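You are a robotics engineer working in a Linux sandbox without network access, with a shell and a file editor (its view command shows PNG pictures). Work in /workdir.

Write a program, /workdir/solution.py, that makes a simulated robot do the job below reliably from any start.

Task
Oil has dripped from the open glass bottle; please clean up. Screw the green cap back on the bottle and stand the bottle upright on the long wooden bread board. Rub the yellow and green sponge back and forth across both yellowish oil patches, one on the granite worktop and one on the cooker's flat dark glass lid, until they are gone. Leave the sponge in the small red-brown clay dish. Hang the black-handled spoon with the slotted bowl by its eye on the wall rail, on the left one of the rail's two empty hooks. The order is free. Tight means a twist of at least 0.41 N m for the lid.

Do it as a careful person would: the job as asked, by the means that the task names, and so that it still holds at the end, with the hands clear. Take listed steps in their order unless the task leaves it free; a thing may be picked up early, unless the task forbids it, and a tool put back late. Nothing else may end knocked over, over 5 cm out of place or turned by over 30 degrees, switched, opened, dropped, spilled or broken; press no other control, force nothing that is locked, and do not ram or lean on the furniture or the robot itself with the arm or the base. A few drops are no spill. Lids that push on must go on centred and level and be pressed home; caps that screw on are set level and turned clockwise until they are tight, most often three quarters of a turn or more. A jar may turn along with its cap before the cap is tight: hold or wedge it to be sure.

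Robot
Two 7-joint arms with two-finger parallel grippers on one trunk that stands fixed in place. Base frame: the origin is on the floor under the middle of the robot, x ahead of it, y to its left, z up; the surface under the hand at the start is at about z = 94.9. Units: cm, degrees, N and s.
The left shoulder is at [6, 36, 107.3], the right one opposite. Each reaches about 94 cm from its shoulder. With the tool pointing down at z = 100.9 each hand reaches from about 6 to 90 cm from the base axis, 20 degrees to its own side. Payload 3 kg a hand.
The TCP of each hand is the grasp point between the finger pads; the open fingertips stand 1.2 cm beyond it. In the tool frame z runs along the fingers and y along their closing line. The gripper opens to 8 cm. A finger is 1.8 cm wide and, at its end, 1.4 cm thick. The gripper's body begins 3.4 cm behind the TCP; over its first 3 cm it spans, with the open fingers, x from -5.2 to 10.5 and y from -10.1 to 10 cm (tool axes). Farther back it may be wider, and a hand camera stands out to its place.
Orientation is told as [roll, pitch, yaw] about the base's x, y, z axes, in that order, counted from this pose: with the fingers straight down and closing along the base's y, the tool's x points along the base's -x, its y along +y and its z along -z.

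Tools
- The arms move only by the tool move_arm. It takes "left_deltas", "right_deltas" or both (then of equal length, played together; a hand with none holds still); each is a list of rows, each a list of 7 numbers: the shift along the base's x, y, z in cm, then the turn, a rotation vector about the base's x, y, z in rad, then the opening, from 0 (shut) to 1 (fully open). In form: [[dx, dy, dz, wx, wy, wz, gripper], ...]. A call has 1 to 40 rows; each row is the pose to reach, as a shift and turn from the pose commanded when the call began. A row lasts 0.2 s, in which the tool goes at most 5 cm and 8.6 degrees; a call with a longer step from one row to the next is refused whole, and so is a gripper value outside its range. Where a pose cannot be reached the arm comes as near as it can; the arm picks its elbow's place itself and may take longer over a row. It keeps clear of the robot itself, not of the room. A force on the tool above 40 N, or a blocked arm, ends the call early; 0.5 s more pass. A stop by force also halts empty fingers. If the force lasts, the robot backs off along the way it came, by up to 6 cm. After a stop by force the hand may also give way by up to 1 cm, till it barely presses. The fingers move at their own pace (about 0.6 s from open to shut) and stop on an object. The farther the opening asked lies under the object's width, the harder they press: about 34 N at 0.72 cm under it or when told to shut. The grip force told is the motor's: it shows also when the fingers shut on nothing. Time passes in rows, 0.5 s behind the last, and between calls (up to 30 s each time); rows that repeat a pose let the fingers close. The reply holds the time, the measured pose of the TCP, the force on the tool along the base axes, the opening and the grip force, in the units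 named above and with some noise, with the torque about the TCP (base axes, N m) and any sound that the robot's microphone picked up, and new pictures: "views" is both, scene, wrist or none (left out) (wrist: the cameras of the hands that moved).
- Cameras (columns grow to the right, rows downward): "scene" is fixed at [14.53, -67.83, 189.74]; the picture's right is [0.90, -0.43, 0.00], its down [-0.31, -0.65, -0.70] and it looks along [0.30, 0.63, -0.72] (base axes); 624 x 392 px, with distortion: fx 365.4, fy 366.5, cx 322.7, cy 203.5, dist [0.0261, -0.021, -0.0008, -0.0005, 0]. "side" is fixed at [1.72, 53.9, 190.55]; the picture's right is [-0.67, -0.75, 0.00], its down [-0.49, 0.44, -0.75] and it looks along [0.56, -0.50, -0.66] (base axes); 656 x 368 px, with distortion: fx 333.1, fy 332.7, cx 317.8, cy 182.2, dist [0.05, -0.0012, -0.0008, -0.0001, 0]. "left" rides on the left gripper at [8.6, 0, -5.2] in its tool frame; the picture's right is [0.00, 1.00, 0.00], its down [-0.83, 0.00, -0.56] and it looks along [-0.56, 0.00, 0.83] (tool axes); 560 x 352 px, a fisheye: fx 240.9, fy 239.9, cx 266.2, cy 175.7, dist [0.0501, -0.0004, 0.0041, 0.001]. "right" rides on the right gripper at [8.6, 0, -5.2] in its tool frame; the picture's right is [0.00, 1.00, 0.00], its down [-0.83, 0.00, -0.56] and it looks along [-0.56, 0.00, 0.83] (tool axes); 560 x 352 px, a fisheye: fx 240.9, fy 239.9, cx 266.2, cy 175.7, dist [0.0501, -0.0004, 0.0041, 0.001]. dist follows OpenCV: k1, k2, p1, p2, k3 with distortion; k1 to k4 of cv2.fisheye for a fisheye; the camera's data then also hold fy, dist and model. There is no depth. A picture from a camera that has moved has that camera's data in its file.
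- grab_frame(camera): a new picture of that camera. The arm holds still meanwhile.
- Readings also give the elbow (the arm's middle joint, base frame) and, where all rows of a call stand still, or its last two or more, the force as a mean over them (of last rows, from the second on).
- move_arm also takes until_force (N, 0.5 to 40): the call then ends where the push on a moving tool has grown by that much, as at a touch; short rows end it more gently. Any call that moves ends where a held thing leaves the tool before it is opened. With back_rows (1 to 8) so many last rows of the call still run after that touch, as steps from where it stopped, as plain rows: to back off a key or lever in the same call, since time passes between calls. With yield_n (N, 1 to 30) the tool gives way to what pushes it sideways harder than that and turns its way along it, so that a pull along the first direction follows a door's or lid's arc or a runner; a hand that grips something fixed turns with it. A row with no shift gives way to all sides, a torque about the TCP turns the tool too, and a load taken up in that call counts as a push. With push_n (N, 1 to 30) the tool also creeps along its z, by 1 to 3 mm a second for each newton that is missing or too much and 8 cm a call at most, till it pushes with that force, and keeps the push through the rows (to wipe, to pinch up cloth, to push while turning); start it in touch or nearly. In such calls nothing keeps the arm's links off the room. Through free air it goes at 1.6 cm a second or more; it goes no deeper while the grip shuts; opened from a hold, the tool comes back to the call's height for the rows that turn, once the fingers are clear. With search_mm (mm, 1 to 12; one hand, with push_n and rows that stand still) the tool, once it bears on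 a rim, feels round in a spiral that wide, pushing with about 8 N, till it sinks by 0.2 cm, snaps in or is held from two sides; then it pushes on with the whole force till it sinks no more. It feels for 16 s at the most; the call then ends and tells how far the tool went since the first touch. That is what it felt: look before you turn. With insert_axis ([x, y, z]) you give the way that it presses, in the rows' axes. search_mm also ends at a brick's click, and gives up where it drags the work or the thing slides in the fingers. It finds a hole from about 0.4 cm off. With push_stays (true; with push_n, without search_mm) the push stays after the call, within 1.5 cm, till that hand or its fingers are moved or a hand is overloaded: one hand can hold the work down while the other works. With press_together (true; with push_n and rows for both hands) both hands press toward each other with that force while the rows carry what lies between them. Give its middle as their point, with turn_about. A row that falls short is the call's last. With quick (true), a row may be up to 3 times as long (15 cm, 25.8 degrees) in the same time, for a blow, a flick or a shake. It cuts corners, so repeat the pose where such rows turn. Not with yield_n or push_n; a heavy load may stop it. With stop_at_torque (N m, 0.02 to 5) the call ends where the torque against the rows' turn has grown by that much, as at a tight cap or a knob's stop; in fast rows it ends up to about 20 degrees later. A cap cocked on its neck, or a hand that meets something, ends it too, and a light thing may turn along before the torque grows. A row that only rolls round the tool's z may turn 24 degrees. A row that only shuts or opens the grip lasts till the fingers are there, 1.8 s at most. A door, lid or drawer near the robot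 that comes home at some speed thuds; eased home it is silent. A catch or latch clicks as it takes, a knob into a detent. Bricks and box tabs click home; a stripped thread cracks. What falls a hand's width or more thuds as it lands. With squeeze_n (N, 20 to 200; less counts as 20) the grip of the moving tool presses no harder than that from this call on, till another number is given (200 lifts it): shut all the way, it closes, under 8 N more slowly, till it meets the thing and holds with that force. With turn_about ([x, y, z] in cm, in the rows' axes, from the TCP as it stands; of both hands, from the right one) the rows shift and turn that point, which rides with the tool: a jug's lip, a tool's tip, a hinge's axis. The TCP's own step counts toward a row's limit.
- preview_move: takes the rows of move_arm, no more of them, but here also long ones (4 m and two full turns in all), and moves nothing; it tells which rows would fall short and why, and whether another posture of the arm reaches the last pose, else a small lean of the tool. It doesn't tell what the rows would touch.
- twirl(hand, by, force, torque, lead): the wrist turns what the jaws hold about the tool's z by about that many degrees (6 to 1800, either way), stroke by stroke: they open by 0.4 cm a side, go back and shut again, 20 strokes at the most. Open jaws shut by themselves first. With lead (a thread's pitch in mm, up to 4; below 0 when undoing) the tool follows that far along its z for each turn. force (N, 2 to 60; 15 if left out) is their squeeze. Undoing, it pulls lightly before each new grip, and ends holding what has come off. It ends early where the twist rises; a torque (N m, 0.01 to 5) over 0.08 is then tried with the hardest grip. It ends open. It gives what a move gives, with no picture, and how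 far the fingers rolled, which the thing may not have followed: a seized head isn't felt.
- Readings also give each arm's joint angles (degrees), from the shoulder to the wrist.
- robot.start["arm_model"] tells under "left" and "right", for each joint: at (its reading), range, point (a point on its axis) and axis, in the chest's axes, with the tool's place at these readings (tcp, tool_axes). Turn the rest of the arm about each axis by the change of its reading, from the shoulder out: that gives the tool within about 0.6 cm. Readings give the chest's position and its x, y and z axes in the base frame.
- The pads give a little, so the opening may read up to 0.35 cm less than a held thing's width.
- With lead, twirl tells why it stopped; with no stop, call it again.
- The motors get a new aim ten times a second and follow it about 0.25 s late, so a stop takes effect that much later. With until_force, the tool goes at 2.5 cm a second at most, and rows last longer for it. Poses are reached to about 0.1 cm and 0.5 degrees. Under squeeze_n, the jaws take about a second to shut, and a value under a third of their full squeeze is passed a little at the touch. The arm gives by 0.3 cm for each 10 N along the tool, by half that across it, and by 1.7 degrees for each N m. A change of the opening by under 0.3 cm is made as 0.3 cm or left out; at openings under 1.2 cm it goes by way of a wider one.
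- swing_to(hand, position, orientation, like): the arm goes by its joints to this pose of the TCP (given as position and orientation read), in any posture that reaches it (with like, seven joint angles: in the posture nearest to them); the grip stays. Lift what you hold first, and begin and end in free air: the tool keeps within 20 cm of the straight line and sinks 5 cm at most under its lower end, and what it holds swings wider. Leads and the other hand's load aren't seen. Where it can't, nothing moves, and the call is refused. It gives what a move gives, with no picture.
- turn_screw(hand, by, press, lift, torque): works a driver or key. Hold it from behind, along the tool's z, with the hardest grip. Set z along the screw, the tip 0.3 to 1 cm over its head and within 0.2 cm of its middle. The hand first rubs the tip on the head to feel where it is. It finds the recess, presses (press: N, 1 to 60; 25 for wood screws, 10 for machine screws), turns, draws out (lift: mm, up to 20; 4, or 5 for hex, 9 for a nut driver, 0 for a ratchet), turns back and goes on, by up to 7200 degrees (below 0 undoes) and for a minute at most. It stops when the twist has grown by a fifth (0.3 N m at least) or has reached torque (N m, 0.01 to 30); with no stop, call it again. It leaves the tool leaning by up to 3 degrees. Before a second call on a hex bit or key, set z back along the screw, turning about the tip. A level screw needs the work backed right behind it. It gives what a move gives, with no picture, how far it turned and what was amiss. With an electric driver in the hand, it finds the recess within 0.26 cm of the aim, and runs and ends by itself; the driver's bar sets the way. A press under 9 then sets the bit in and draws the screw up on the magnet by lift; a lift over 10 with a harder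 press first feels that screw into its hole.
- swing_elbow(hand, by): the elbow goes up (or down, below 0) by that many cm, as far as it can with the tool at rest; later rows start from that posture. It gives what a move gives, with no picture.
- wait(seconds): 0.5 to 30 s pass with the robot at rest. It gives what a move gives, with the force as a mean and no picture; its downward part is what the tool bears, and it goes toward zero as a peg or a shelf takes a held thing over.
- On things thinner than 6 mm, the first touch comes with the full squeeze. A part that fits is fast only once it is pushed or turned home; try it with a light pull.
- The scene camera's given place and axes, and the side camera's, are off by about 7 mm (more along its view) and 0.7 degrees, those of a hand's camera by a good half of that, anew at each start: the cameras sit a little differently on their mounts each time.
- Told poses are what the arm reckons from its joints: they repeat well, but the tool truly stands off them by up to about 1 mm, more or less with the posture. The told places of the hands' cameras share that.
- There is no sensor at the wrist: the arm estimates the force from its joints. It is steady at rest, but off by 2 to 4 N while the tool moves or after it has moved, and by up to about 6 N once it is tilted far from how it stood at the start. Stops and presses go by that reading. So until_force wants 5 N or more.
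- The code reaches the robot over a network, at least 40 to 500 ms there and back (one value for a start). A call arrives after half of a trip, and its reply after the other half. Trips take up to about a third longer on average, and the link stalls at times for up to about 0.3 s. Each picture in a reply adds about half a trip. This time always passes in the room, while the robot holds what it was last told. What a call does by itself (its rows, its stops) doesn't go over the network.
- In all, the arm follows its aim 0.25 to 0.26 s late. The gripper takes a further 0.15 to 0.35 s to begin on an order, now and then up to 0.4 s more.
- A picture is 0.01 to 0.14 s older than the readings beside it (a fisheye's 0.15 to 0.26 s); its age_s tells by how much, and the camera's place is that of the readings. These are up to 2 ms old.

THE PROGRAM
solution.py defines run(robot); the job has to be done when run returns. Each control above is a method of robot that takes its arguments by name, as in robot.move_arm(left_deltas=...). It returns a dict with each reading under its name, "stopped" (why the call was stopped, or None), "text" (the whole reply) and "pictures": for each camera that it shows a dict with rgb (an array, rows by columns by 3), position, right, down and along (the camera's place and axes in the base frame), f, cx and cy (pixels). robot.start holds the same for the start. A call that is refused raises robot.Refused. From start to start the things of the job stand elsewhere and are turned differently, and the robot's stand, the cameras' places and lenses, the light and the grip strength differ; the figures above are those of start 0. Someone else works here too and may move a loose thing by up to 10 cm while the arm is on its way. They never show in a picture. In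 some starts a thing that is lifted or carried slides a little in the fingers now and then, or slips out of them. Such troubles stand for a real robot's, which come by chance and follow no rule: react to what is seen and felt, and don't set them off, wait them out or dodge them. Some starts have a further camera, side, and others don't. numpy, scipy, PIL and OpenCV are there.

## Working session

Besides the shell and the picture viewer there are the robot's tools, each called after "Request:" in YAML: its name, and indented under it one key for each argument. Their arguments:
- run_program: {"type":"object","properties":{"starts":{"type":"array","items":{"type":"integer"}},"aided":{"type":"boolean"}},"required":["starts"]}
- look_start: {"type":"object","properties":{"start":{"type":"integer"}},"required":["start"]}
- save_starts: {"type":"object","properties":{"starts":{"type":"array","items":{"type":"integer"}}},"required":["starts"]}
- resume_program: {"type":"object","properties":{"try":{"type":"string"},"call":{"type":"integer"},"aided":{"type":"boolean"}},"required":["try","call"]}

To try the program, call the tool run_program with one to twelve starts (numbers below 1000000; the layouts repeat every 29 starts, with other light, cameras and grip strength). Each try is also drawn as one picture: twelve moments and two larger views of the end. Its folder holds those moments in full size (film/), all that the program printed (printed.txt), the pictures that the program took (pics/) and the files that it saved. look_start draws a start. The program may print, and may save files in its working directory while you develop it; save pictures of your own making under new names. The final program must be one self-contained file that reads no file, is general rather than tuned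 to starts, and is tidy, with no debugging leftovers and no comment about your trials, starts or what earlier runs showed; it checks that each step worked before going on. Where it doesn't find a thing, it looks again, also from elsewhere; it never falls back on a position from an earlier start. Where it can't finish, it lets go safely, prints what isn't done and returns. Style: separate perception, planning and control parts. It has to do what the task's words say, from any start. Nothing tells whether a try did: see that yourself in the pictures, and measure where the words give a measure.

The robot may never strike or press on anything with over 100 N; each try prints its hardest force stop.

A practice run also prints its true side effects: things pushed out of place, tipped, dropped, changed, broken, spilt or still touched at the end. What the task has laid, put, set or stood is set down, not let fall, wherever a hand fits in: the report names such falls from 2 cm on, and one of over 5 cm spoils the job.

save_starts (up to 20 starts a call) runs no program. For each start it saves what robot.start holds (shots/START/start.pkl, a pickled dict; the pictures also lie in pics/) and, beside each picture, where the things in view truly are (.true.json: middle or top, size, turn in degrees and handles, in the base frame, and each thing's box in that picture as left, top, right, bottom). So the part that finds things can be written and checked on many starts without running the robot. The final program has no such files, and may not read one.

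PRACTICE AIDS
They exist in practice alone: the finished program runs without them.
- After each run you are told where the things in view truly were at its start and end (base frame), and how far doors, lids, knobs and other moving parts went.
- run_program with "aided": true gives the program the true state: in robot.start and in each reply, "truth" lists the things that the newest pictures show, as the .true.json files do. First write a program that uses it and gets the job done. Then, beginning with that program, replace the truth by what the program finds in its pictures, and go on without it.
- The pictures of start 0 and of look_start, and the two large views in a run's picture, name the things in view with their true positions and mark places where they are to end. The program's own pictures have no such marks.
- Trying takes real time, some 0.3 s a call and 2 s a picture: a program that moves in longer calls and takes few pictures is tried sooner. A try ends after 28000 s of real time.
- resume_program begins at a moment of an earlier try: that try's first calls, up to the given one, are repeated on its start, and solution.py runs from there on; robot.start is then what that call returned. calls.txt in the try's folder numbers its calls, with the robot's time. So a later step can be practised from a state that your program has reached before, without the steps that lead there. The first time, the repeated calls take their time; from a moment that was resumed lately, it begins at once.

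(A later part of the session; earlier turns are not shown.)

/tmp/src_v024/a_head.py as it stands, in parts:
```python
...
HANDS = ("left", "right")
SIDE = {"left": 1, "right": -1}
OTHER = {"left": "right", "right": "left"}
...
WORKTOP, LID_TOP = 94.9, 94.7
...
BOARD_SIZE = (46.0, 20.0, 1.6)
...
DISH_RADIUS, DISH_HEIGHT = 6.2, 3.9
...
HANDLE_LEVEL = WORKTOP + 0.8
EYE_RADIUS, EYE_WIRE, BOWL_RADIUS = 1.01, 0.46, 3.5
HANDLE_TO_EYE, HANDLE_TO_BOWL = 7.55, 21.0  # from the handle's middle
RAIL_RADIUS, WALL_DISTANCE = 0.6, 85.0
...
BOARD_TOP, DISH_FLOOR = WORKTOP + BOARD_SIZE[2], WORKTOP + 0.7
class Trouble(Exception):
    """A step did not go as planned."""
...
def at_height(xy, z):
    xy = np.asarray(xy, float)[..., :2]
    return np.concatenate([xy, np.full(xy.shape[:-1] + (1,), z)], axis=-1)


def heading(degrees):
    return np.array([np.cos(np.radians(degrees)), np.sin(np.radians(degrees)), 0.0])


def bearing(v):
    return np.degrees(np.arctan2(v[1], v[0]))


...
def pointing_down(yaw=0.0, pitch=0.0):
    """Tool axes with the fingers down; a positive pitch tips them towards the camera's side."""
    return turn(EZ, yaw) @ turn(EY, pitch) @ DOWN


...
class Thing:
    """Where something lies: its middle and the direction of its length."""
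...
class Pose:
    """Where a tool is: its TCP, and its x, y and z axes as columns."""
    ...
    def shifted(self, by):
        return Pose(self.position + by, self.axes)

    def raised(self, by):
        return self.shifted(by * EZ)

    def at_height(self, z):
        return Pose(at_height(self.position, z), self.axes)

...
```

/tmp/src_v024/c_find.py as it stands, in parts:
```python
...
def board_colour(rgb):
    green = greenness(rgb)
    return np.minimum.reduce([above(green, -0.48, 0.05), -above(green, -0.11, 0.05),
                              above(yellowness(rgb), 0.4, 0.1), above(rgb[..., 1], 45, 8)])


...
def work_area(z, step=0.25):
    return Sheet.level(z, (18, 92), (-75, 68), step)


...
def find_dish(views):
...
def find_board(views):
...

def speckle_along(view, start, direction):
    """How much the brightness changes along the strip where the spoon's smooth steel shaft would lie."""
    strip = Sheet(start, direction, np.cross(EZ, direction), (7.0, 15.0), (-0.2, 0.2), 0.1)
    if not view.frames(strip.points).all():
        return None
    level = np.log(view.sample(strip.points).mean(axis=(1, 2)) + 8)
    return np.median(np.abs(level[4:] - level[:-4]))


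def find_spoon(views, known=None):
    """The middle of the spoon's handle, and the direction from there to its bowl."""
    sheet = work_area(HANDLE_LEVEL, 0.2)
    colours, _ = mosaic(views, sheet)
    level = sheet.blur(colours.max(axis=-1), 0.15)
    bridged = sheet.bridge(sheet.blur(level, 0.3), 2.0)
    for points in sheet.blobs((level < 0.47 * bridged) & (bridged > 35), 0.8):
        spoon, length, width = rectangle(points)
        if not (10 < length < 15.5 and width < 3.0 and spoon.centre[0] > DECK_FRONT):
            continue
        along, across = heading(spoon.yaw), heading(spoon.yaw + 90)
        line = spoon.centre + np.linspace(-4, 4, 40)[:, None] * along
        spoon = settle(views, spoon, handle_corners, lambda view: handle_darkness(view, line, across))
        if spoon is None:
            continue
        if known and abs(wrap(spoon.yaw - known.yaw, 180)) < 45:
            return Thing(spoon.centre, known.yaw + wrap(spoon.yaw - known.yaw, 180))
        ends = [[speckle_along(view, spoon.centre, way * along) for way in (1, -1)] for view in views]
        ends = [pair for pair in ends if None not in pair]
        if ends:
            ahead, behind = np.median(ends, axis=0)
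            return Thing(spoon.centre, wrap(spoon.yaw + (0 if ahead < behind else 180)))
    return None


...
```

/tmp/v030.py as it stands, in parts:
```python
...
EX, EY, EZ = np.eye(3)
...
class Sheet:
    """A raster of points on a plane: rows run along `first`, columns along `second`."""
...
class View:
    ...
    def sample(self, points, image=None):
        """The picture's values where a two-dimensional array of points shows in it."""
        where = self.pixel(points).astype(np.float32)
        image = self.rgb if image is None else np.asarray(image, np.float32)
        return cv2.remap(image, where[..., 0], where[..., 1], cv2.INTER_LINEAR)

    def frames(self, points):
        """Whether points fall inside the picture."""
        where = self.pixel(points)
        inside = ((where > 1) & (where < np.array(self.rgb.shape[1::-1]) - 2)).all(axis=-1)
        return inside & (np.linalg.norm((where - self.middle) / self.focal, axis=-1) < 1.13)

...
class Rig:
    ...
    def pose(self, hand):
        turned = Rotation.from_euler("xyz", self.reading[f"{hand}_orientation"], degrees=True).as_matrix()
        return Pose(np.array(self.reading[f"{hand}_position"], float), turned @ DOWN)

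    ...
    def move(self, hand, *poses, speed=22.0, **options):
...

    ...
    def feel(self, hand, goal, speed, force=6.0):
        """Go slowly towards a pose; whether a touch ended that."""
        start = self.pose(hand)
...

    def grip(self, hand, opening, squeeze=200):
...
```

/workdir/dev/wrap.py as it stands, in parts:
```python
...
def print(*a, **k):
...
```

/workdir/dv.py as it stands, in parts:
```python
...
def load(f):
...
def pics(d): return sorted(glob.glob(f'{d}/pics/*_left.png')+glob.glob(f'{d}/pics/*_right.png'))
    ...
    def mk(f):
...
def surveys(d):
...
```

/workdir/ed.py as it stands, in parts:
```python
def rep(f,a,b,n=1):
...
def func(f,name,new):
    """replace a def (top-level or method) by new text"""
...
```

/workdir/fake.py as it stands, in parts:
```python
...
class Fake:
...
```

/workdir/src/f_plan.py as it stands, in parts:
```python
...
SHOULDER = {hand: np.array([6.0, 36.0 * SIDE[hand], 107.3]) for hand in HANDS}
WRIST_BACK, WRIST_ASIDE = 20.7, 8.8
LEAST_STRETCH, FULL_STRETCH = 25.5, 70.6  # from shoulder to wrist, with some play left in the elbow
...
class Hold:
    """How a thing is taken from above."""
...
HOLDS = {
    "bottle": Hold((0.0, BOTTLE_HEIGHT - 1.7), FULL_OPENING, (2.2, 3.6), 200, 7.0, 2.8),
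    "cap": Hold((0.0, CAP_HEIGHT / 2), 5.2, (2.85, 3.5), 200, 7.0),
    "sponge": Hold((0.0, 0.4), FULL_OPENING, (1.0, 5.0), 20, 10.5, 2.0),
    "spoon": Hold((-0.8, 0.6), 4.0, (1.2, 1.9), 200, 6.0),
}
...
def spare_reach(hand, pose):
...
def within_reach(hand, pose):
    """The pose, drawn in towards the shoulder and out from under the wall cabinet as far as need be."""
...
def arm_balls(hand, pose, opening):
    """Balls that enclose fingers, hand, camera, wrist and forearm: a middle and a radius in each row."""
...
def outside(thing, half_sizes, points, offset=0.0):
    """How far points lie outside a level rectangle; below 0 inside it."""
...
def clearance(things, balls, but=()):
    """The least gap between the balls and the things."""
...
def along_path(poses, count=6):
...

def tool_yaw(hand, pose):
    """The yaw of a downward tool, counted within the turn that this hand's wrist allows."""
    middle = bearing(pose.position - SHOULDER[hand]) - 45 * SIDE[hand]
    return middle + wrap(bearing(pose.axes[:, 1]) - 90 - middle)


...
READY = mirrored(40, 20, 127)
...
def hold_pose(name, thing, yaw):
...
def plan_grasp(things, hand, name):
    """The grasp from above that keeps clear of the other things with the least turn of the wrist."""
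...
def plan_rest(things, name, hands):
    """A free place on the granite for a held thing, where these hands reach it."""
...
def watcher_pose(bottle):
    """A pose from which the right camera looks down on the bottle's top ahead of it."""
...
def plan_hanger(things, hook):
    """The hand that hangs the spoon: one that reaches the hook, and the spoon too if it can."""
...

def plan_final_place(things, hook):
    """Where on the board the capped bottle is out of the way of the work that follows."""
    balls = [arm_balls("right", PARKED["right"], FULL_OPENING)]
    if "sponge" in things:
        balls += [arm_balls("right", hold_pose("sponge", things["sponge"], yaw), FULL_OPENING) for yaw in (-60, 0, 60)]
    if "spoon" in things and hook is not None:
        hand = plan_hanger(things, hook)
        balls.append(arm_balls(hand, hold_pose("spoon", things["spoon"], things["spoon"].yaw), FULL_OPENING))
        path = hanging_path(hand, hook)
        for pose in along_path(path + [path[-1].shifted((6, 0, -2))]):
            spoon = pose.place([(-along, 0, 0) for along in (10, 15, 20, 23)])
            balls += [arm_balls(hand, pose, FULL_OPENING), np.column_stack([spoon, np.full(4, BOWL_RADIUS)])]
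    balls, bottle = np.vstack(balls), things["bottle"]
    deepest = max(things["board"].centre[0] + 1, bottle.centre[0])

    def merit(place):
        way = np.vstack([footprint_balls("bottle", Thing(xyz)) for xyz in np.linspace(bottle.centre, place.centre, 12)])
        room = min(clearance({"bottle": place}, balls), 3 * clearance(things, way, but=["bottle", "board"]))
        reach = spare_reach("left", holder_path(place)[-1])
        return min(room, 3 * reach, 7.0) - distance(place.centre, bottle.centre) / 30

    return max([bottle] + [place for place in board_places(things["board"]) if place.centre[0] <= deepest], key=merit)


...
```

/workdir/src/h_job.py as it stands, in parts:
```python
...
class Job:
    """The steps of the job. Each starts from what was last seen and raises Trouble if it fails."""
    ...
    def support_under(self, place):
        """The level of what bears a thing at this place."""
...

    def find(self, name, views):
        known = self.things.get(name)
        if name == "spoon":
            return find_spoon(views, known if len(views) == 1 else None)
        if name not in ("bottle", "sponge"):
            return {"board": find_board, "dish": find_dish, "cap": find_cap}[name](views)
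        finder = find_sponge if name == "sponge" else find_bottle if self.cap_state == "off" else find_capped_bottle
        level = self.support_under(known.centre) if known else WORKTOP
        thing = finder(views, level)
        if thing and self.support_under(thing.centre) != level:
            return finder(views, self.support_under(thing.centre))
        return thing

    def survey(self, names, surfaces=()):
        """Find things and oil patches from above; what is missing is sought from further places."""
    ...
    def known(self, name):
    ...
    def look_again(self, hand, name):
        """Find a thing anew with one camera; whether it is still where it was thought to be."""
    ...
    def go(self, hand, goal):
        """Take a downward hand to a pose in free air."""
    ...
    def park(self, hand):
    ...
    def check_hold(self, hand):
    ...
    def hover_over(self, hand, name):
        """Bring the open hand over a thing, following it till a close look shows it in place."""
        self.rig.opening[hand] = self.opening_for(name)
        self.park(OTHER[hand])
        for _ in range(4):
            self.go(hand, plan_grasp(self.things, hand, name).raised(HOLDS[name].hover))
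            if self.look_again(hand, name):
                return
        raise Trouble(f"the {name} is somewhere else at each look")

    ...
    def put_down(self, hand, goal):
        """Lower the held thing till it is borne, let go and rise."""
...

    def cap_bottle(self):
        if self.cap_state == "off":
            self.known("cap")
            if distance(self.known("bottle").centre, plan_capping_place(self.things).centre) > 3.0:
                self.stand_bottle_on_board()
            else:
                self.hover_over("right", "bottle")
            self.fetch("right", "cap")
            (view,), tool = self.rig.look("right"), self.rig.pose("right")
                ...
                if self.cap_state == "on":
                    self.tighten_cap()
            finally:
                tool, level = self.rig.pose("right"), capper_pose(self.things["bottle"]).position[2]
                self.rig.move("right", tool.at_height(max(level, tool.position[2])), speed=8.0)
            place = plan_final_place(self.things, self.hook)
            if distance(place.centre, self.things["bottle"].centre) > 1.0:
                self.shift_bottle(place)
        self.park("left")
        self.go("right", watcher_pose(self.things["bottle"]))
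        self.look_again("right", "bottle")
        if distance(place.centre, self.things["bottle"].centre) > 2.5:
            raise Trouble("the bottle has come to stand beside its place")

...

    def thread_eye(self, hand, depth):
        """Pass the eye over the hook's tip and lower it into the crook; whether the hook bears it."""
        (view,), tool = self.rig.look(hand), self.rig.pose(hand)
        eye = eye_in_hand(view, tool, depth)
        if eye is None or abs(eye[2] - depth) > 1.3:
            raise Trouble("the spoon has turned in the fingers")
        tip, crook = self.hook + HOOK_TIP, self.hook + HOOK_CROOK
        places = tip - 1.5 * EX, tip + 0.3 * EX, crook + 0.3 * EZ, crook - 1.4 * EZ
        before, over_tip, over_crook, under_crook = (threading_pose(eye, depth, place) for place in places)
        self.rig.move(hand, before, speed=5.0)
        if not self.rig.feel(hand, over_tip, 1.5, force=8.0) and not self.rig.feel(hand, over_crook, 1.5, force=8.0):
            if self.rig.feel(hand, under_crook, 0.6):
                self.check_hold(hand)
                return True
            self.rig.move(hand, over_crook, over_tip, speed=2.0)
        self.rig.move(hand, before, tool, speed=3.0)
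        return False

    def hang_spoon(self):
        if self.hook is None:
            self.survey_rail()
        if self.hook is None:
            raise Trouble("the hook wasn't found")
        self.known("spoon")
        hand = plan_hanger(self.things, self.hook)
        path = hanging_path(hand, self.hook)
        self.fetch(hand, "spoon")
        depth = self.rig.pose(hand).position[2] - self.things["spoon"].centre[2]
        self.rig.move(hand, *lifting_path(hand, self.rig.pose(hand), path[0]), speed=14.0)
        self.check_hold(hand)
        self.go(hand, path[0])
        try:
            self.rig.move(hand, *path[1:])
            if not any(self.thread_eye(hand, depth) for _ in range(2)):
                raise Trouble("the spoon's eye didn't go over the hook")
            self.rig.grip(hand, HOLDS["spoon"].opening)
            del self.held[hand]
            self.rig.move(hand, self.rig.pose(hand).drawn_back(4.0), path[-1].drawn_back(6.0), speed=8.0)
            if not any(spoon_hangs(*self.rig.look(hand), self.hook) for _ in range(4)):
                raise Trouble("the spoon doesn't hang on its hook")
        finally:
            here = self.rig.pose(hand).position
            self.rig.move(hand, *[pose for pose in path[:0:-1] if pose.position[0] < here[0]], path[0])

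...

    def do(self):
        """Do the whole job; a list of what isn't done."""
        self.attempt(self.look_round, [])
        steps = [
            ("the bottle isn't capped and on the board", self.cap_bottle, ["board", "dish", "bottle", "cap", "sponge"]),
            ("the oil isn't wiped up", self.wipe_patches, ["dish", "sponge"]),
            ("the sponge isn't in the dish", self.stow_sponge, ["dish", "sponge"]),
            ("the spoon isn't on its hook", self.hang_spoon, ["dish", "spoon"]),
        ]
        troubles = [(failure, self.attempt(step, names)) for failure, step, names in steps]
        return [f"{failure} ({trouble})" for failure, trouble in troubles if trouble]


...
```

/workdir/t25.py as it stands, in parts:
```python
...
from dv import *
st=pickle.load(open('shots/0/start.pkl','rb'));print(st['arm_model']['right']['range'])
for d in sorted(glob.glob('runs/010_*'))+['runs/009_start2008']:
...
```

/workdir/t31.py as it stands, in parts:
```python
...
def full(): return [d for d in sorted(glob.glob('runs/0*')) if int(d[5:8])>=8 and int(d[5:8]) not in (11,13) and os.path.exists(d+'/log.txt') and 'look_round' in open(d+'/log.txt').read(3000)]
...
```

```bash
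cd /workdir; python3 - <<'E'
from dv import *
d='runs/030_start937514'
P=pics(d)
for f in P:
    j=json.load(open(f[:-4]+'.json'));n=int(os.path.basename(f)[:3])
    if 140<n<200: print(os.path.basename(f),np.array(j['position']),np.array(j['along']))
E
sed -n 116,146p runs/030_start937514/calls.txt | tr '\n' ';'
```

```text
145_left.png [ 35.7   44.63 113.24] [ 0.56 -0.   -0.83]
148_right.png [ 48.21  22.43 107.5 ] [ 0.56  0.   -0.83]
167_left.png [ 43.06  17.94 135.68] [ 0.08 -0.   -1.  ]
167_right.png [ 43.13 -18.09 135.8 ] [ 0.07 -0.01 -1.  ]
169_left.png [ 43.28  30.71 134.31] [ 0.08 -0.32 -0.94]
169_right.png [ 43.25 -30.71 134.27] [ 0.08  0.32 -0.95]
171_left.png [ 31.28  19.86 132.21] [ 0.56  0.01 -0.83]
171_right.png [ 31.3  -20.08 132.11] [ 0.56 -0.   -0.83]
173_left.png [ 46.53  12.58 135.31] [ 0.04  0.15 -0.99]
173_right.png [ 46.54 -12.63 135.37] [ 0.04 -0.16 -0.99]
178_left.png [ 82.18   2.2  107.49] [-0.52 -0.21 -0.83]
186_left.png [ 43.08  17.97 135.79] [ 0.07 -0.   -1.  ]
186_right.png [ 43.11 -18.   135.75] [ 0.07 -0.   -1.  ]
188_left.png [ 43.1   30.66 134.31] [ 0.09 -0.32 -0.94]
188_right.png [ 43.2  -30.82 134.31] [ 0.08  0.31 -0.95]
190_left.png [ 31.41  19.99 132.18] [ 0.56 -0.   -0.83]
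190_right.png [ 31.33 -20.07 132.13] [ 0.56 -0.   -0.83]
192_left.png [ 46.45  12.48 135.3 ] [ 0.04  0.15 -0.99]
192_right.png [ 46.6  -12.65 135.36] [ 0.04 -0.16 -0.99]
197_left.png [ 82.26   2.01 107.44] [-0.52 -0.2  -0.83]
116 321.2 s move_arm;117 324.1 s move_arm;118 330.3 s move_arm;119 331.1 s move_arm;120 332.8 s move_arm;121 334.6 s move_arm;122 336.3 s move_arm;123 341.3 s move_arm;124 344.6 s move_arm;125 350.4 s move_arm;126 352.3 s move_arm;127 359.1 s move_arm;128 360.2 s move_arm;129 361.2 s move_arm;130 362.9 s move_arm;131 365.3 s move_arm;132 368.2 s move_arm;133 369.5 s swing_to;134 371.4 s move_arm;135 372.2 s move_arm;136 375.4 s move_arm;137 376.2 s move_arm;138 379.4 s move_arm;139 380.2 s move_arm;140 383.4 s move_arm;141 384.2 s move_arm;142 388.4 s move_arm;143 391.3 s move_arm;144 398.1 s move_arm;145 399.0 s move_arm;146 406.8 s move_arm;
```

View /workdir/runs/030_start937514/film.png

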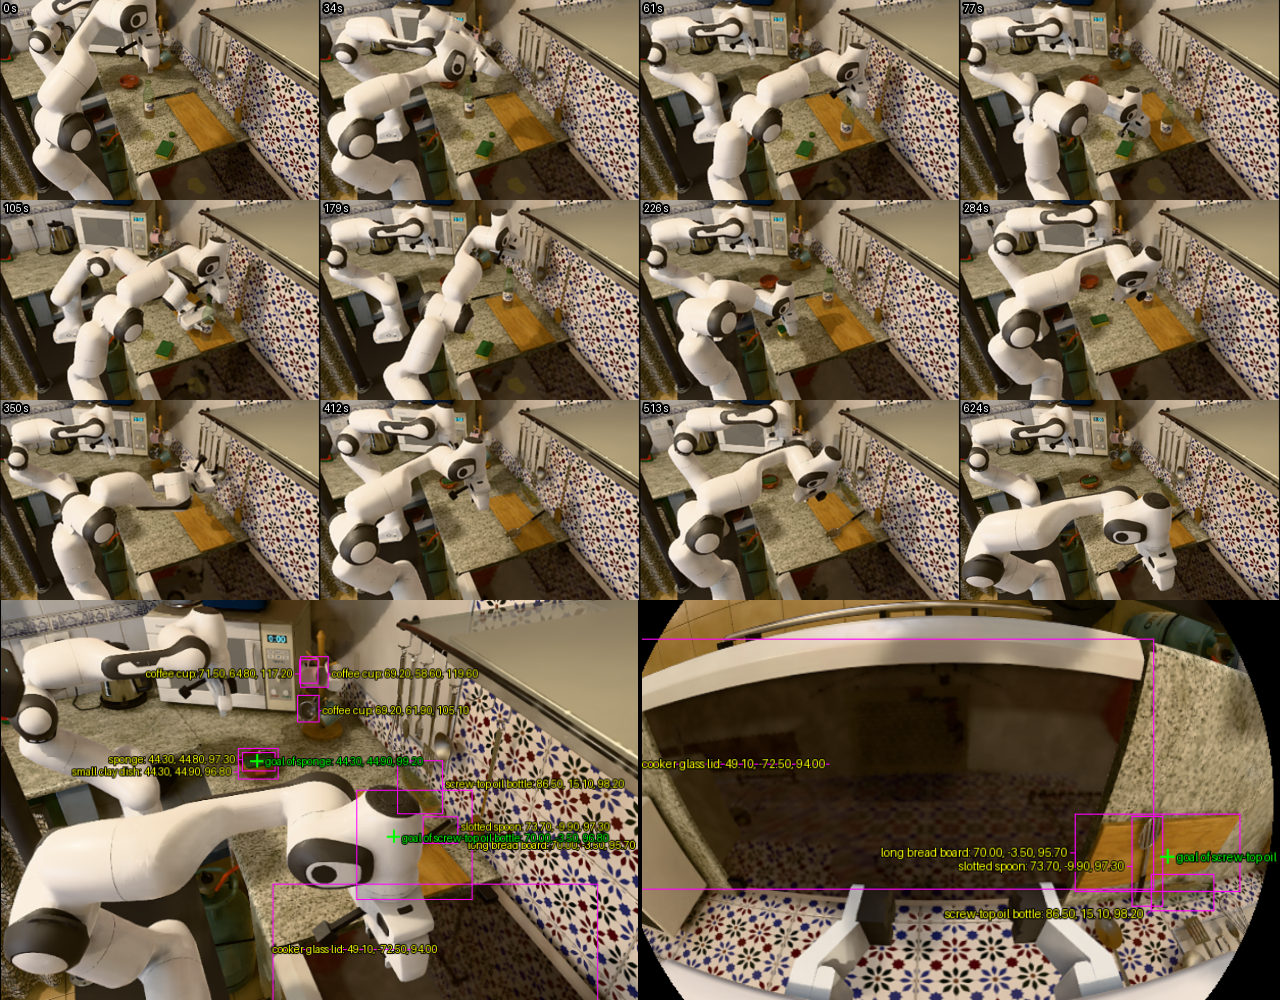

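```bash
cd /workdir; python3 - <<'E'
from PIL import Image
d='runs/030_start937514/pics/'
fs=[d+x+'.png' for x in ('171_right','171_left','178_left','190_right','190_left','148_right')]
im=Image.new('RGB',(560*3,352*2))
for i,f in enumerate(fs): im.paste(Image.open(f),(560*(i%3),352*(i//3)))
im.save('v/m.png')
E
```

```text
(no output)
```

View /workdir/v/m.png

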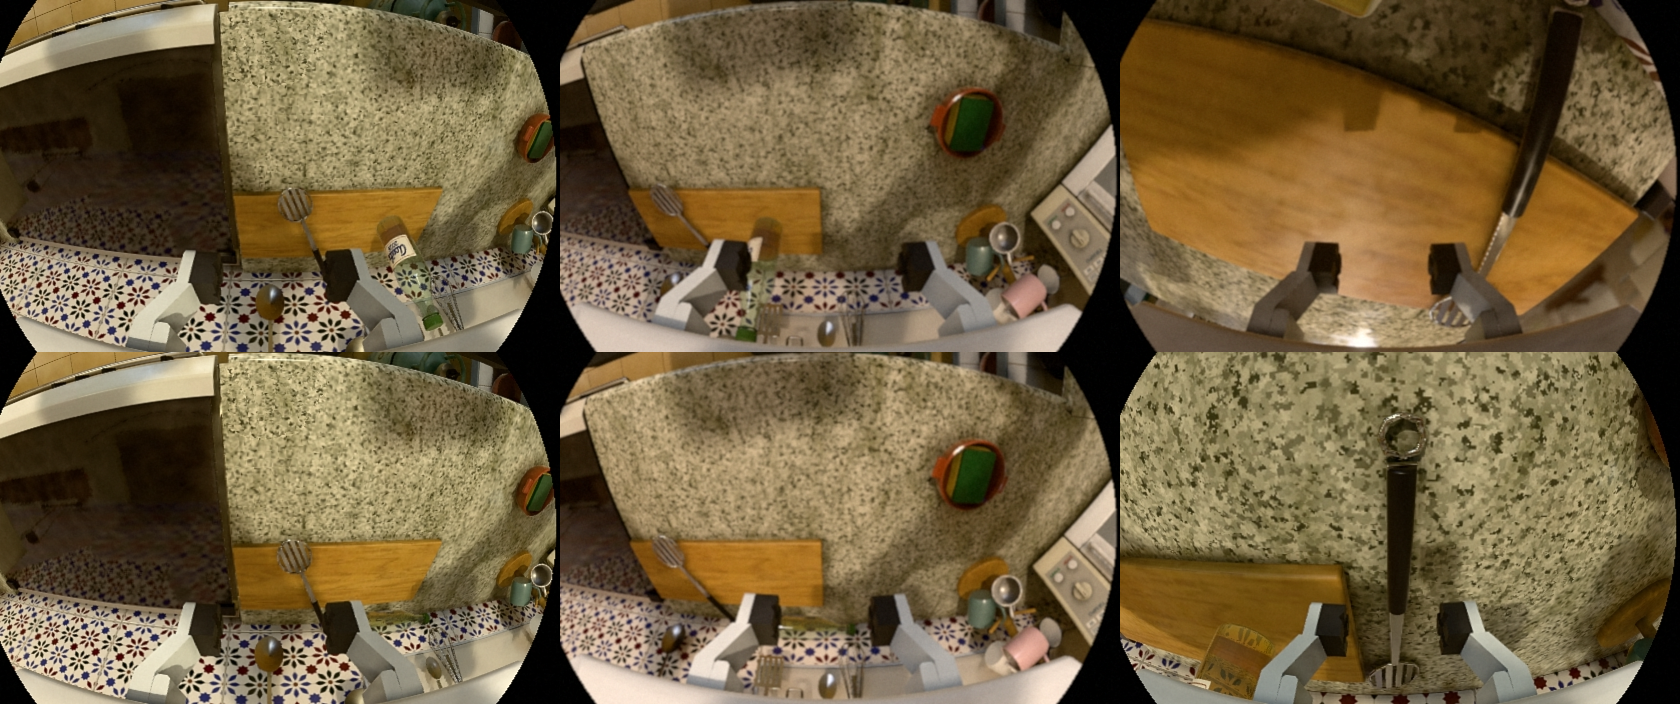

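```bash
cd /workdir; cp -r src /tmp/src_v030; python3 - <<'E'
from ed import rep,func
import pickle
st=pickle.load(open('shots/0/start.pkl','rb'));am=st['arm_model']['right']
print([j['range'] for j in (am['joints'] if isinstance(am,dict) and 'joints' in am else am)])

rep('a_head.py','''HANDLE_TO_EYE, HANDLE_TO_BOWL = 7.55, 21.0  # from the handle's middle''','''HANDLE_TO_EYE, HANDLE_TO_SHAFT, HANDLE_TO_BOWL = 7.55, 10.0, 21.0  # from the handle's middle''')
rep('c_find.py','''def speckle_along(view, start, direction):
    """How much the brightness changes along the strip where the spoon's smooth steel shaft would lie."""''','''def bareness(view, start, direction):
    """How much speckled granite or wood shows along the strip where the spoon's smooth steel shaft would lie."""''')
rep('c_find.py','''    level = np.log(view.sample(strip.points).mean(axis=(1, 2)) + 8)
    return np.median(np.abs(level[4:] - level[:-4]))''','''    colours = view.sample(strip.points).mean(axis=1)
    level = np.log(colours.mean(axis=1) + 8)
    return np.median(np.abs(level[4:] - level[:-4])) + max(np.median(board_colour(colours)), 0)''')
rep('c_find.py','speckle_along(view, spoon.centre','bareness(view, spoon.centre')
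rep('c_find.py','def find_spoon(views, known=None):','def find_spoon(views, support, known=None):')
rep('c_find.py','sheet = work_area(HANDLE_LEVEL, 0.2)','sheet = work_area(HANDLE_LEVEL + support - WORKTOP, 0.2)')

rep('f_plan.py','''def tool_yaw(hand, pose):
    """The yaw of a downward tool, counted within the turn that this hand's wrist allows."""
    middle = bearing(pose.position - SHOULDER[hand]) - 45 * SIDE[hand]
    return''','''def gap_to_bottle(things, balls):
    return clearance(things, balls, but=things.keys() - {"bottle"})


def middle_yaw(hand, pose):
    """The yaw of a downward tool here, with the wrist in the middle of its range."""
    return bearing(pose.position - SHOULDER[hand]) - 45 * SIDE[hand]


def tool_yaw(hand, pose):
    """The yaw of a downward tool, counted within the turn that this hand's wrist allows."""
    middle = middle_yaw(hand, pose)
    return''')
rep('f_plan.py','WRIST_BACK, WRIST_ASIDE = 20.7, 8.8','WRIST_BACK, WRIST_ASIDE, WRIST_TURN = 20.7, 8.8, 160.0')
rep('f_plan.py','''def plan_final_place(things, hook):''','''def elbow_room(things, hook, hand, poses):
    """The least play of a downward hand in these poses: in its reach, its wrist, to the bottle and to the utensils."""
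    balls = np.vstack([arm_balls(hand, pose, HOLDS["spoon"].opening) for pose in poses])
    wrist = min(WRIST_TURN - abs(tool_yaw(hand, pose) - middle_yaw(hand, pose)) for pose in poses)
    return min(min(spare_reach(hand, pose) for pose in poses), wrist / 5, gap_to_bottle(things, balls),
               hook[0] - 1.0 - (balls[:, 0] + balls[:, 3]).max())


def spoon_is_handy(things, hook, hand):
    """Whether the spoon lies flat on the granite, where this hand, or the other one for it, gets at the handle."""
    spoon = things["spoon"]
    spine = spoon.centre + np.linspace(-HANDLE_TO_EYE, HANDLE_TO_BOWL, 30)[:, None] * heading(spoon.yaw)
    if "board" in things and outside(things["board"], np.divide(BOARD_SIZE[:2], 2), spine).min() < 0:
        return False
    taker = hand if spare_reach(hand, hold_pose("spoon", spoon, 0)) >= 0 else OTHER[hand]
    grasp = hold_pose("spoon", spoon, spoon.yaw)
    return elbow_room(things, hook, taker, [grasp, grasp.raised(HOLDS["spoon"].hover)]) > -1.0


def plan_retrieval(things, hook, place):
    """The hand that takes the spoon where it can be got at, and its way to a place; None if no way is clear."""
    spoon, level = things["spoon"], WORKTOP + DISH_HEIGHT + 3.5

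    def option(hand, along, flip, turning_y):
        grasp, release = (hold_pose("spoon", thing, thing.yaw + flip).shifted(along * heading(thing.yaw))
                          for thing in (spoon, place))
        yaws = np.linspace(tool_yaw(hand, grasp), tool_yaw(hand, release), 3)
        turning = [Pose(np.array([42.0, turning_y, level]), pointing_down(yaw)) for yaw in yaws]
        way = [grasp, grasp.at_height(level), *turning, release.at_height(level), release]
        spine = (along - np.linspace(-HANDLE_TO_EYE, HANDLE_TO_BOWL, 10))[:, None] * heading(flip)
        swept = np.vstack([pose.place(spine) for pose in along_path(way, 12)])
        gap = gap_to_bottle(things, np.column_stack([swept, np.full(len(swept), 1.0)]))
        return min(elbow_room(things, hook, hand, along_path(way)), gap, 4.0) - along / 100, hand, way

    choices = itertools.product(HANDS, (0.0, 4.0, HANDLE_TO_SHAFT, 15.0), (0, 180), (-18, 0, 18))
    room, hand, way = max((option(*choice) for choice in choices), key=lambda rated: rated[0])
    return (hand, way) if room > -0.5 else None


def plan_final_place(things, hook):''')

rep('h_job.py','''        if name == "spoon":
            return find_spoon(views, known if len(views) == 1 else None)
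''','''        if name == "spoon":
            return find_spoon(views, WORKTOP, known) if len(views) == 1 else self.find_spoon_anywhere(views)
''')
rep('h_job.py','''    def find(self, name, views):''','''    def find_spoon_anywhere(self, views):
        spoon = find_spoon(views, WORKTOP)
        if spoon and self.support_under(spoon.centre + HANDLE_TO_SHAFT * heading(spoon.yaw)) != BOARD_TOP:
            return spoon
        return find_spoon(views, BOARD_TOP) or spoon

    def find(self, name, views):''')
rep('h_job.py','''            self.go(hand, plan_grasp(self.things, hand, name).raised(HOLDS[name].hover))
''','''            hover = within_reach(hand, plan_grasp(self.things, hand, name).raised(HOLDS[name].hover))
            if gap_to_bottle(self.things, arm_balls(hand, hover, HOLDS[name].opening)) < -1.5:
                raise Trouble(f"the bottle stands in the way to the {name}")
            self.go(hand, hover)
''')
rep('h_job.py','''    def thread_eye(self, hand, depth):''','''    def retrieve_spoon(self):
        """Bring a spoon that lies awkwardly to free granite."""
        place = plan_rest(self.things, "spoon", HANDS)
        plan = plan_retrieval(self.things, self.hook, place)
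        if plan is None:
            raise Trouble("the spoon lies where neither hand can get at it safely")
        hand, (grasp, *way, release) = plan
        self.park(OTHER[hand])
        self.rig.opening[hand] = HOLDS["spoon"].opening
        self.go(hand, way[0])
        if self.rig.feel(hand, grasp.at_height(release.position[2]), 1.2, force=8.0):
            self.rig.move(hand, self.rig.pose(hand).raised(0.2), speed=2.0)
        self.held[hand] = "spoon"
        self.rig.grip(hand, 0.0)
        self.check_hold(hand)
        self.rig.move(hand, *way, speed=12.0)
        self.things["spoon"] = place
        self.put_down(hand, release)

    def thread_eye(self, hand, depth):''')
rep('h_job.py','''        self.known("spoon")
        hand = plan_hanger(self.things, self.hook)
''','''        self.known("spoon")
        if not spoon_is_handy(self.things, self.hook, plan_hanger(self.things, self.hook)):
            self.retrieve_spoon()
        hand = plan_hanger(self.things, self.hook)
''')
rep('f_plan.py','Hold((-0.8, 0.6), 4.0, (1.2, 1.9), 200, 6.0)','Hold((-0.8, 0.6), 4.0, (0.5, 1.9), 200, 6.0)')
rep('h_job.py','''        self.park("left")
        self.go("right", watcher_pose(self.things["bottle"]))
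        self.look_again("right", "bottle")
        if distance''','''        self.check_bottle()
        if distance''')
rep('h_job.py','''    def cap_bottle(self):''','''    def check_bottle(self):
        """See from above that the bottle stands."""
        self.park("left")
        self.go("right", watcher_pose(self.known("bottle")))
        self.look_again("right", "bottle")

    def cap_bottle(self):''')
rep('h_job.py','''    def do(self):''','''    def look_back(self):
        self.check_bottle()
        self.go("right", READY["right"])

    def do(self):''')
rep('h_job.py','''self.hang_spoon, ["dish", "spoon"]),
''','''self.hang_spoon, ["dish", "spoon"]),
            ("the bottle doesn't stand upright", self.look_back, ["bottle"]),
''')
E
cat > t44.py <<'E'
from dv import *
d='runs/030_start937514';vs,mk=survey(d)
S=surveys(d);print([os.path.basename(s[0]) for s in S])
class R: start=None
j=Job(R());j.things=dict(board=find_board(vs),dish=find_dish(vs),bottle=Thing(np.array([70,8.2,96.5])));hook=np.array([84.7,-8,142.6])
for s in S[2:4]:
    v=[mk(f) for f in s];t=time.time();sp=j.find('spoon',v);print(sp,find_spoon(v,WORKTOP),time.time()-t)
j.things['spoon']=sp;print(spoon_is_handy(j.things,hook,'right'))
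t=time.time();pl=plan_rest(j.things,'spoon',HANDS);print(pl,time.time()-t);t=time.time();h,w=plan_retrieval(j.things,hook,pl);print(h,time.time()-t,elbow_room(j.things,hook,h,along_path(w)))
for p in w: print(p.position,tool_yaw(h,p))
print('true',np.array([73.7,-9.9,97.3])-8.25*heading(202))
E
python3 t44.py
```

```text
['005_left.png', '121_left.png', '167_left.png', '186_left.png', '203_left.png', '222_left.png', '240_left.png', '258_left.png']Traceback (most recent call last):
  File "<stdin>", line 4, in <module>
TypeError: string indices must be integers, not 'str'
Traceback (most recent call last):
  File "/workdir/t44.py", line 7, in <module>
    v=[mk(f) for f in s];t=time.time();sp=j.find('spoon',v);print(sp,find_spoon(v,WORKTOP),time.time()-t)
                                                                     ~~~~~~~~~~^^^^^^^^^^^
  File "/workdir/src/c_find.py", line 295, in find_spoon
    if known and abs(wrap(spoon.yaw - known.yaw, 180)) < 45:
                                      ^^^^^^^^^
AttributeError: 'float' object has no attribute 'yaw'
```

```bash
cd /workdir; diff -r src /tmp/src_v030 && cat > /tmp/edit1.py <<'E'
import sys;sys.path.insert(0,'/workdir')
from ed import rep,func
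rep('a_head.py','''HANDLE_TO_EYE, HANDLE_TO_BOWL = 7.55, 21.0  # from the handle's middle''','''HANDLE_TO_EYE, HANDLE_TO_SHAFT, HANDLE_TO_BOWL = 7.55, 10.0, 21.0  # from the handle's middle''')
rep('c_find.py','''def speckle_along(view, start, direction):
    """How much the brightness changes along the strip where the spoon's smooth steel shaft would lie."""''','''def bareness(view, start, direction):
    """How much speckled granite or wood shows along the strip where the spoon's smooth steel shaft would lie."""''')
rep('c_find.py','''    level = np.log(view.sample(strip.points).mean(axis=(1, 2)) + 8)
    return np.median(np.abs(level[4:] - level[:-4]))''','''    colours = view.sample(strip.points).mean(axis=1)
    level = np.log(colours.mean(axis=1) + 8)
    return np.median(np.abs(level[4:] - level[:-4])) + max(np.median(board_colour(colours)), 0)''')
rep('c_find.py','speckle_along(view, spoon.centre','bareness(view, spoon.centre')
rep('c_find.py','def find_spoon(views, known=None):','def find_spoon(views, support, known=None):')
rep('c_find.py','sheet = work_area(HANDLE_LEVEL, 0.2)','sheet = work_area(HANDLE_LEVEL + support - WORKTOP, 0.2)')

rep('f_plan.py','''def tool_yaw(hand, pose):
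    """The yaw of a downward tool, counted within the turn that this hand's wrist allows."""
    middle = bearing(pose.position - SHOULDER[hand]) - 45 * SIDE[hand]
    return''','''def gap_to_bottle(things, balls):
    return clearance(things, balls, but=things.keys() - {"bottle"})


def middle_yaw(hand, pose):
    """The yaw of a downward tool here, with the wrist in the middle of its range."""
    return bearing(pose.position - SHOULDER[hand]) - 45 * SIDE[hand]


def tool_yaw(hand, pose):
    """The yaw of a downward tool, counted within the turn that this hand's wrist allows."""
    middle = middle_yaw(hand, pose)
    return''')
rep('f_plan.py','WRIST_BACK, WRIST_ASIDE = 20.7, 8.8','WRIST_BACK, WRIST_ASIDE, WRIST_TURN = 20.7, 8.8, 160.0')
rep('f_plan.py','''def plan_final_place(things, hook):''','''def elbow_room(things, hook, hand, poses):
    """The least play of a downward hand in these poses: in its reach, its wrist, to the bottle and to the utensils."""
    balls = np.vstack([arm_balls(hand, pose, HOLDS["spoon"].opening) for pose in poses])
    wrist = min(WRIST_TURN - abs(tool_yaw(hand, pose) - middle_yaw(hand, pose)) for pose in poses)
    return min(min(spare_reach(hand, pose) for pose in poses), wrist / 5, gap_to_bottle(things, balls),
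               hook[0] - 1.0 - (balls[:, 0] + balls[:, 3]).max())


def spoon_is_handy(things, hook, hand):
    """Whether the spoon lies flat on the granite, where this hand, or the other one for it, gets at the handle."""
    spoon = things["spoon"]
    spine = spoon.centre + np.linspace(-HANDLE_TO_EYE, HANDLE_TO_BOWL, 30)[:, None] * heading(spoon.yaw)
    if "board" in things and outside(things["board"], np.divide(BOARD_SIZE[:2], 2), spine).min() < 0:
        return False
    taker = hand if spare_reach(hand, hold_pose("spoon", spoon, 0)) >= 0 else OTHER[hand]
    grasp = hold_pose("spoon", spoon, spoon.yaw)
    return elbow_room(things, hook, taker, [grasp, grasp.raised(HOLDS["spoon"].hover)]) > -1.0


def plan_retrieval(things, hook, place):
    """The hand that takes the spoon where it can be got at, and its way to a place; None if no way is clear."""
    spoon, level = things["spoon"], WORKTOP + DISH_HEIGHT + 3.5

    def option(hand, along, flip, turning_y):
        grasp, release = (hold_pose("spoon", thing, thing.yaw + flip).shifted(along * heading(thing.yaw))
                          for thing in (spoon, place))
        yaws = np.linspace(tool_yaw(hand, grasp), tool_yaw(hand, release), 3)
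        turning = [Pose(np.array([42.0, turning_y, level]), pointing_down(yaw)) for yaw in yaws]
        way = [grasp, grasp.at_height(level), *turning, release.at_height(level), release]
        spine = (along - np.linspace(-HANDLE_TO_EYE, HANDLE_TO_BOWL, 10))[:, None] * heading(flip)
        swept = np.vstack([pose.place(spine) for pose in along_path(way, 12)])
        gap = gap_to_bottle(things, np.column_stack([swept, np.full(len(swept), 1.0)]))
        return min(elbow_room(things, hook, hand, along_path(way)), gap, 4.0) - along / 100, hand, way

    choices = itertools.product(HANDS, (0.0, 4.0, HANDLE_TO_SHAFT, 15.0), (0, 180), (-18, 0, 18))
    room, hand, way = max((option(*choice) for choice in choices), key=lambda rated: rated[0])
    return (hand, way) if room > -0.5 else None


def plan_final_place(things, hook):''')

rep('h_job.py','''        if name == "spoon":
            return find_spoon(views, known if len(views) == 1 else None)
''','''        if name == "spoon":
            return find_spoon(views, WORKTOP, known) if len(views) == 1 else self.find_spoon_anywhere(views)
''')
rep('h_job.py','''    def find(self, name, views):''','''    def find_spoon_anywhere(self, views):
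        spoon = find_spoon(views, WORKTOP)
        if spoon and self.support_under(spoon.centre + HANDLE_TO_SHAFT * heading(spoon.yaw)) != BOARD_TOP:
            return spoon
        return find_spoon(views, BOARD_TOP) or spoon

    def find(self, name, views):''')
rep('h_job.py','''            self.go(hand, plan_grasp(self.things, hand, name).raised(HOLDS[name].hover))
''','''            hover = within_reach(hand, plan_grasp(self.things, hand, name).raised(HOLDS[name].hover))
            if gap_to_bottle(self.things, arm_balls(hand, hover, HOLDS[name].opening)) < -1.5:
                raise Trouble(f"the bottle stands in the way to the {name}")
            self.go(hand, hover)
''')
rep('h_job.py','''    def thread_eye(self, hand, depth):''','''    def retrieve_spoon(self):
        """Bring a spoon that lies awkwardly to free granite."""
        place = plan_rest(self.things, "spoon", HANDS)
        plan = plan_retrieval(self.things, self.hook, place)
        if plan is None:
            raise Trouble("the spoon lies where neither hand can get at it safely")
        hand, (grasp, *way, release) = plan
        self.park(OTHER[hand])
        self.rig.opening[hand] = HOLDS["spoon"].opening
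        self.go(hand, way[0])
        if self.rig.feel(hand, grasp.at_height(release.position[2]), 1.2, force=8.0):
            self.rig.move(hand, self.rig.pose(hand).raised(0.2), speed=2.0)
        self.held[hand] = "spoon"
        self.rig.grip(hand, 0.0)
        self.check_hold(hand)
        self.rig.move(hand, *way, speed=12.0)
        self.things["spoon"] = place
        self.put_down(hand, release)

    def thread_eye(self, hand, depth):''')
rep('h_job.py','''        self.known("spoon")
        hand = plan_hanger(self.things, self.hook)
''','''        self.known("spoon")
        if not spoon_is_handy(self.things, self.hook, plan_hanger(self.things, self.hook)):
            self.retrieve_spoon()
        hand = plan_hanger(self.things, self.hook)
''')
rep('f_plan.py','Hold((-0.8, 0.6), 4.0, (1.2, 1.9), 200, 6.0)','Hold((-0.8, 0.6), 4.0, (0.5, 1.9), 200, 6.0)')
rep('h_job.py','''        self.park("left")
        self.go("right", watcher_pose(self.things["bottle"]))
        self.look_again("right", "bottle")
        if distance''','''        self.check_bottle()
        if distance''')
rep('h_job.py','''    def cap_bottle(self):''','''    def check_bottle(self):
        """See from above that the bottle stands."""
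        self.park("left")
        self.go("right", watcher_pose(self.known("bottle")))
        self.look_again("right", "bottle")

    def cap_bottle(self):''')
rep('h_job.py','''    def do(self):''','''    def look_back(self):
        self.check_bottle()
        self.go("right", READY["right"])

    def do(self):''')
rep('h_job.py','''self.hang_spoon, ["dish", "spoon"]),
''','''self.hang_spoon, ["dish", "spoon"]),
            ("the bottle doesn't stand upright", self.look_back, ["bottle"]),
''')
E
python3 /tmp/edit1.py && python3 t44.py; python3 - <<'E'
import sys;sys.argv=['f','x']
from fake import *
print(Fake(0).c['right'].lim.T)
E
```

```text
['005_left.png', '121_left.png', '167_left.png', '186_left.png', '203_left.png', '222_left.png', '240_left.png', '258_left.png']
Thing(centre=array([83.35, -6.58, 95.7 ]), yaw=np.float64(21.73888957565356)) Thing(centre=array([83.35, -6.58, 95.7 ]), yaw=np.float64(21.73888957565356)) 1.1342334747314453
Thing(centre=array([83.4, -6.6, 95.7]), yaw=np.float64(21.601783652255506)) Thing(centre=array([83.4, -6.6, 95.7]), yaw=np.float64(21.601783652255506)) 1.109377384185791
False
Thing(centre=array([48. , 21. , 95.7]), yaw=30) 0.4409022331237793
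[[-164.  -99. -164.    6. -164.  -33. -209.]
 [ 164.   99.  164.  174.  164.  179.  119.]]Traceback (most recent call last):
  File "/workdir/t44.py", line 9, in <module>
    t=time.time();pl=plan_rest(j.things,'spoon',HANDS);print(pl,time.time()-t);t=time.time();h,w=plan_retrieval(j.things,hook,pl);print(h,time.time()-t,elbow_room(j.things,hook,h,along_path(w)))
                                                                                             ^^^
TypeError: cannot unpack non-iterable NoneType object
```

```bash
cd /workdir; python3 - <<'E'
from ed import rep,func
func('c_find.py','bareness','''
def bareness(view, start, direction):
    """How much speckled granite or wood shows along the strip where the spoon's smooth steel shaft would lie."""
    strip = Sheet(start, direction, np.cross(EZ, direction), (7.0, 15.0), (-1.0, 1.0), 0.1)
    if not view.frames(strip.points).all():
        return None
    colours = ndimage.uniform_filter1d(view.sample(strip.points), 5, axis=1)
    level = np.log(colours[:, strip.shape[1] // 2].mean(axis=-1) + 8)
    wood = (board_colour(colours) > 0).mean(axis=0).min()
    return np.median(np.abs(level[4:] - level[:-4])) + wood
''')
func('h_job.py','find_spoon_anywhere','''
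    def find_spoon_anywhere(self, views):
        spoon = find_spoon(views, BOARD_TOP)
        if spoon and self.support_under(spoon.centre + HANDLE_TO_SHAFT * heading(spoon.yaw)) == BOARD_TOP:
            return spoon
        return find_spoon(views, WORKTOP)
''')
E
cat >> t44.py <<'E'
for lv in (WORKTOP,BOARD_TOP):
    sp=find_spoon(v,lv);print(sp,np.array([[bareness(x,sp.centre,w*heading(sp.yaw)) or -1 for x in v] for w in (1,-1)]))
E
python3 t44.py
```

```text
['005_left.png', '121_left.png', '167_left.png', '186_left.png', '203_left.png', '222_left.png', '240_left.png', '258_left.png']
Thing(centre=array([81.91, -6.83, 97.3 ]), yaw=np.float64(-158.83754892729712)) Thing(centre=array([83.35, -6.58, 95.7 ]), yaw=np.float64(-158.26111042434644)) 1.1257555484771729
Thing(centre=array([81.95, -6.84, 97.3 ]), yaw=np.float64(-158.75033890907957)) Thing(centre=array([83.4, -6.6, 95.7]), yaw=np.float64(-158.3982163477445)) 1.1099934577941895
False
Thing(centre=array([48. , 21. , 95.7]), yaw=30) 0.41718316078186035Traceback (most recent call last):
  File "/workdir/t44.py", line 9, in <module>
    t=time.time();pl=plan_rest(j.things,'spoon',HANDS);print(pl,time.time()-t);t=time.time();h,w=plan_retrieval(j.things,hook,pl);print(h,time.time()-t,elbow_room(j.things,hook,h,along_path(w)))
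                                                                                             ^^^
TypeError: cannot unpack non-iterable NoneType object
```

```bash
cd /workdir; cat > t45.py <<'E'
from dv import *
things=dict(board=Thing(np.array([70,-3.5,96.2]),-89),dish=Thing(np.array([44.3,44.9,98.5])),bottle=Thing(np.array([70,8.2,96.5])),spoon=Thing(np.array([81.9,-6.83,97.3]),-158.8));hook=np.array([84.7,-8,142.6])
sp=things['spoon']
for hand,along,flip in itertools.product(HANDS,(4,10,15),(0,180)):
    for th in (sp,Thing(np.array([48,21,95.7]),30)):
        g=hold_pose('spoon',th,th.yaw+flip).shifted(along*heading(th.yaw));b=np.vstack([arm_balls(hand,p,4) for p in (g,g.at_height(102.3))])
        print(hand,along,flip,'reach %.1f wrist %.0f bottle %.1f wall %.1f'%(spare_reach(hand,g.at_height(102.3)),tool_yaw(hand,g)-middle_yaw(hand,g),gap_to_bottle(things,b),hook[0]-1-(b[:,0]+b[:,3]).max()),end=' | ')
    print()
E
python3 t45.py
```

```text
left 4 0 reach -7.4 wrist -83 bottle -4.1 wall -5.5 | left 4 0 reach 15.6 wrist 92 bottle 10.3 wall 24.5 | 
left 4 180 reach -7.4 wrist 97 bottle -4.1 wall -2.8 | left 4 180 reach 15.6 wrist -88 bottle 11.3 wall 23.2 | 
left 10 0 reach -3.9 wrist -79 bottle -1.0 wall 0.1 | left 10 0 reach 19.6 wrist 87 bottle 8.7 wall 19.3 | 
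left 10 180 reach -3.9 wrist 101 bottle -1.0 wall 2.8 | left 10 180 reach 19.6 wrist -93 bottle 9.0 wall 18.0 | 
left 15 0 reach -1.2 wrist -76 bottle 1.9 wall 4.8 | left 15 0 reach 21.9 wrist 83 bottle 8.7 wall 15.0 | 
left 15 180 reach -1.2 wrist 104 bottle 1.9 wall 7.4 | left 15 180 reach 21.9 wrist -97 bottle 8.6 wall 13.7 | 
right 4 0 reach -0.5 wrist 135 bottle 4.3 wall -5.5 | right 4 0 reach 3.8 wrist -68 bottle 10.3 wall 24.5 | 
right 4 180 reach -0.5 wrist -45 bottle 4.3 wall -2.8 | right 4 180 reach 3.8 wrist 112 bottle 10.4 wall 23.2 | 
right 10 0 reach 5.4 wrist 135 bottle 5.4 wall 0.1 | right 10 0 reach -1.6 wrist -66 bottle 7.0 wall 19.3 | 
right 10 180 reach 5.4 wrist -45 bottle 4.9 wall 2.8 | right 10 180 reach -1.6 wrist 114 bottle 7.0 wall 18.0 | 
right 15 0 reach 10.2 wrist 135 bottle 7.7 wall 4.8 | right 15 0 reach -6.2 wrist -65 bottle 5.0 wall 15.0 | 
right 15 180 reach 10.2 wrist -45 bottle 6.6 wall 7.4 | right 15 180 reach -6.2 wrist 115 bottle 5.0 wall 13.7 | 
```

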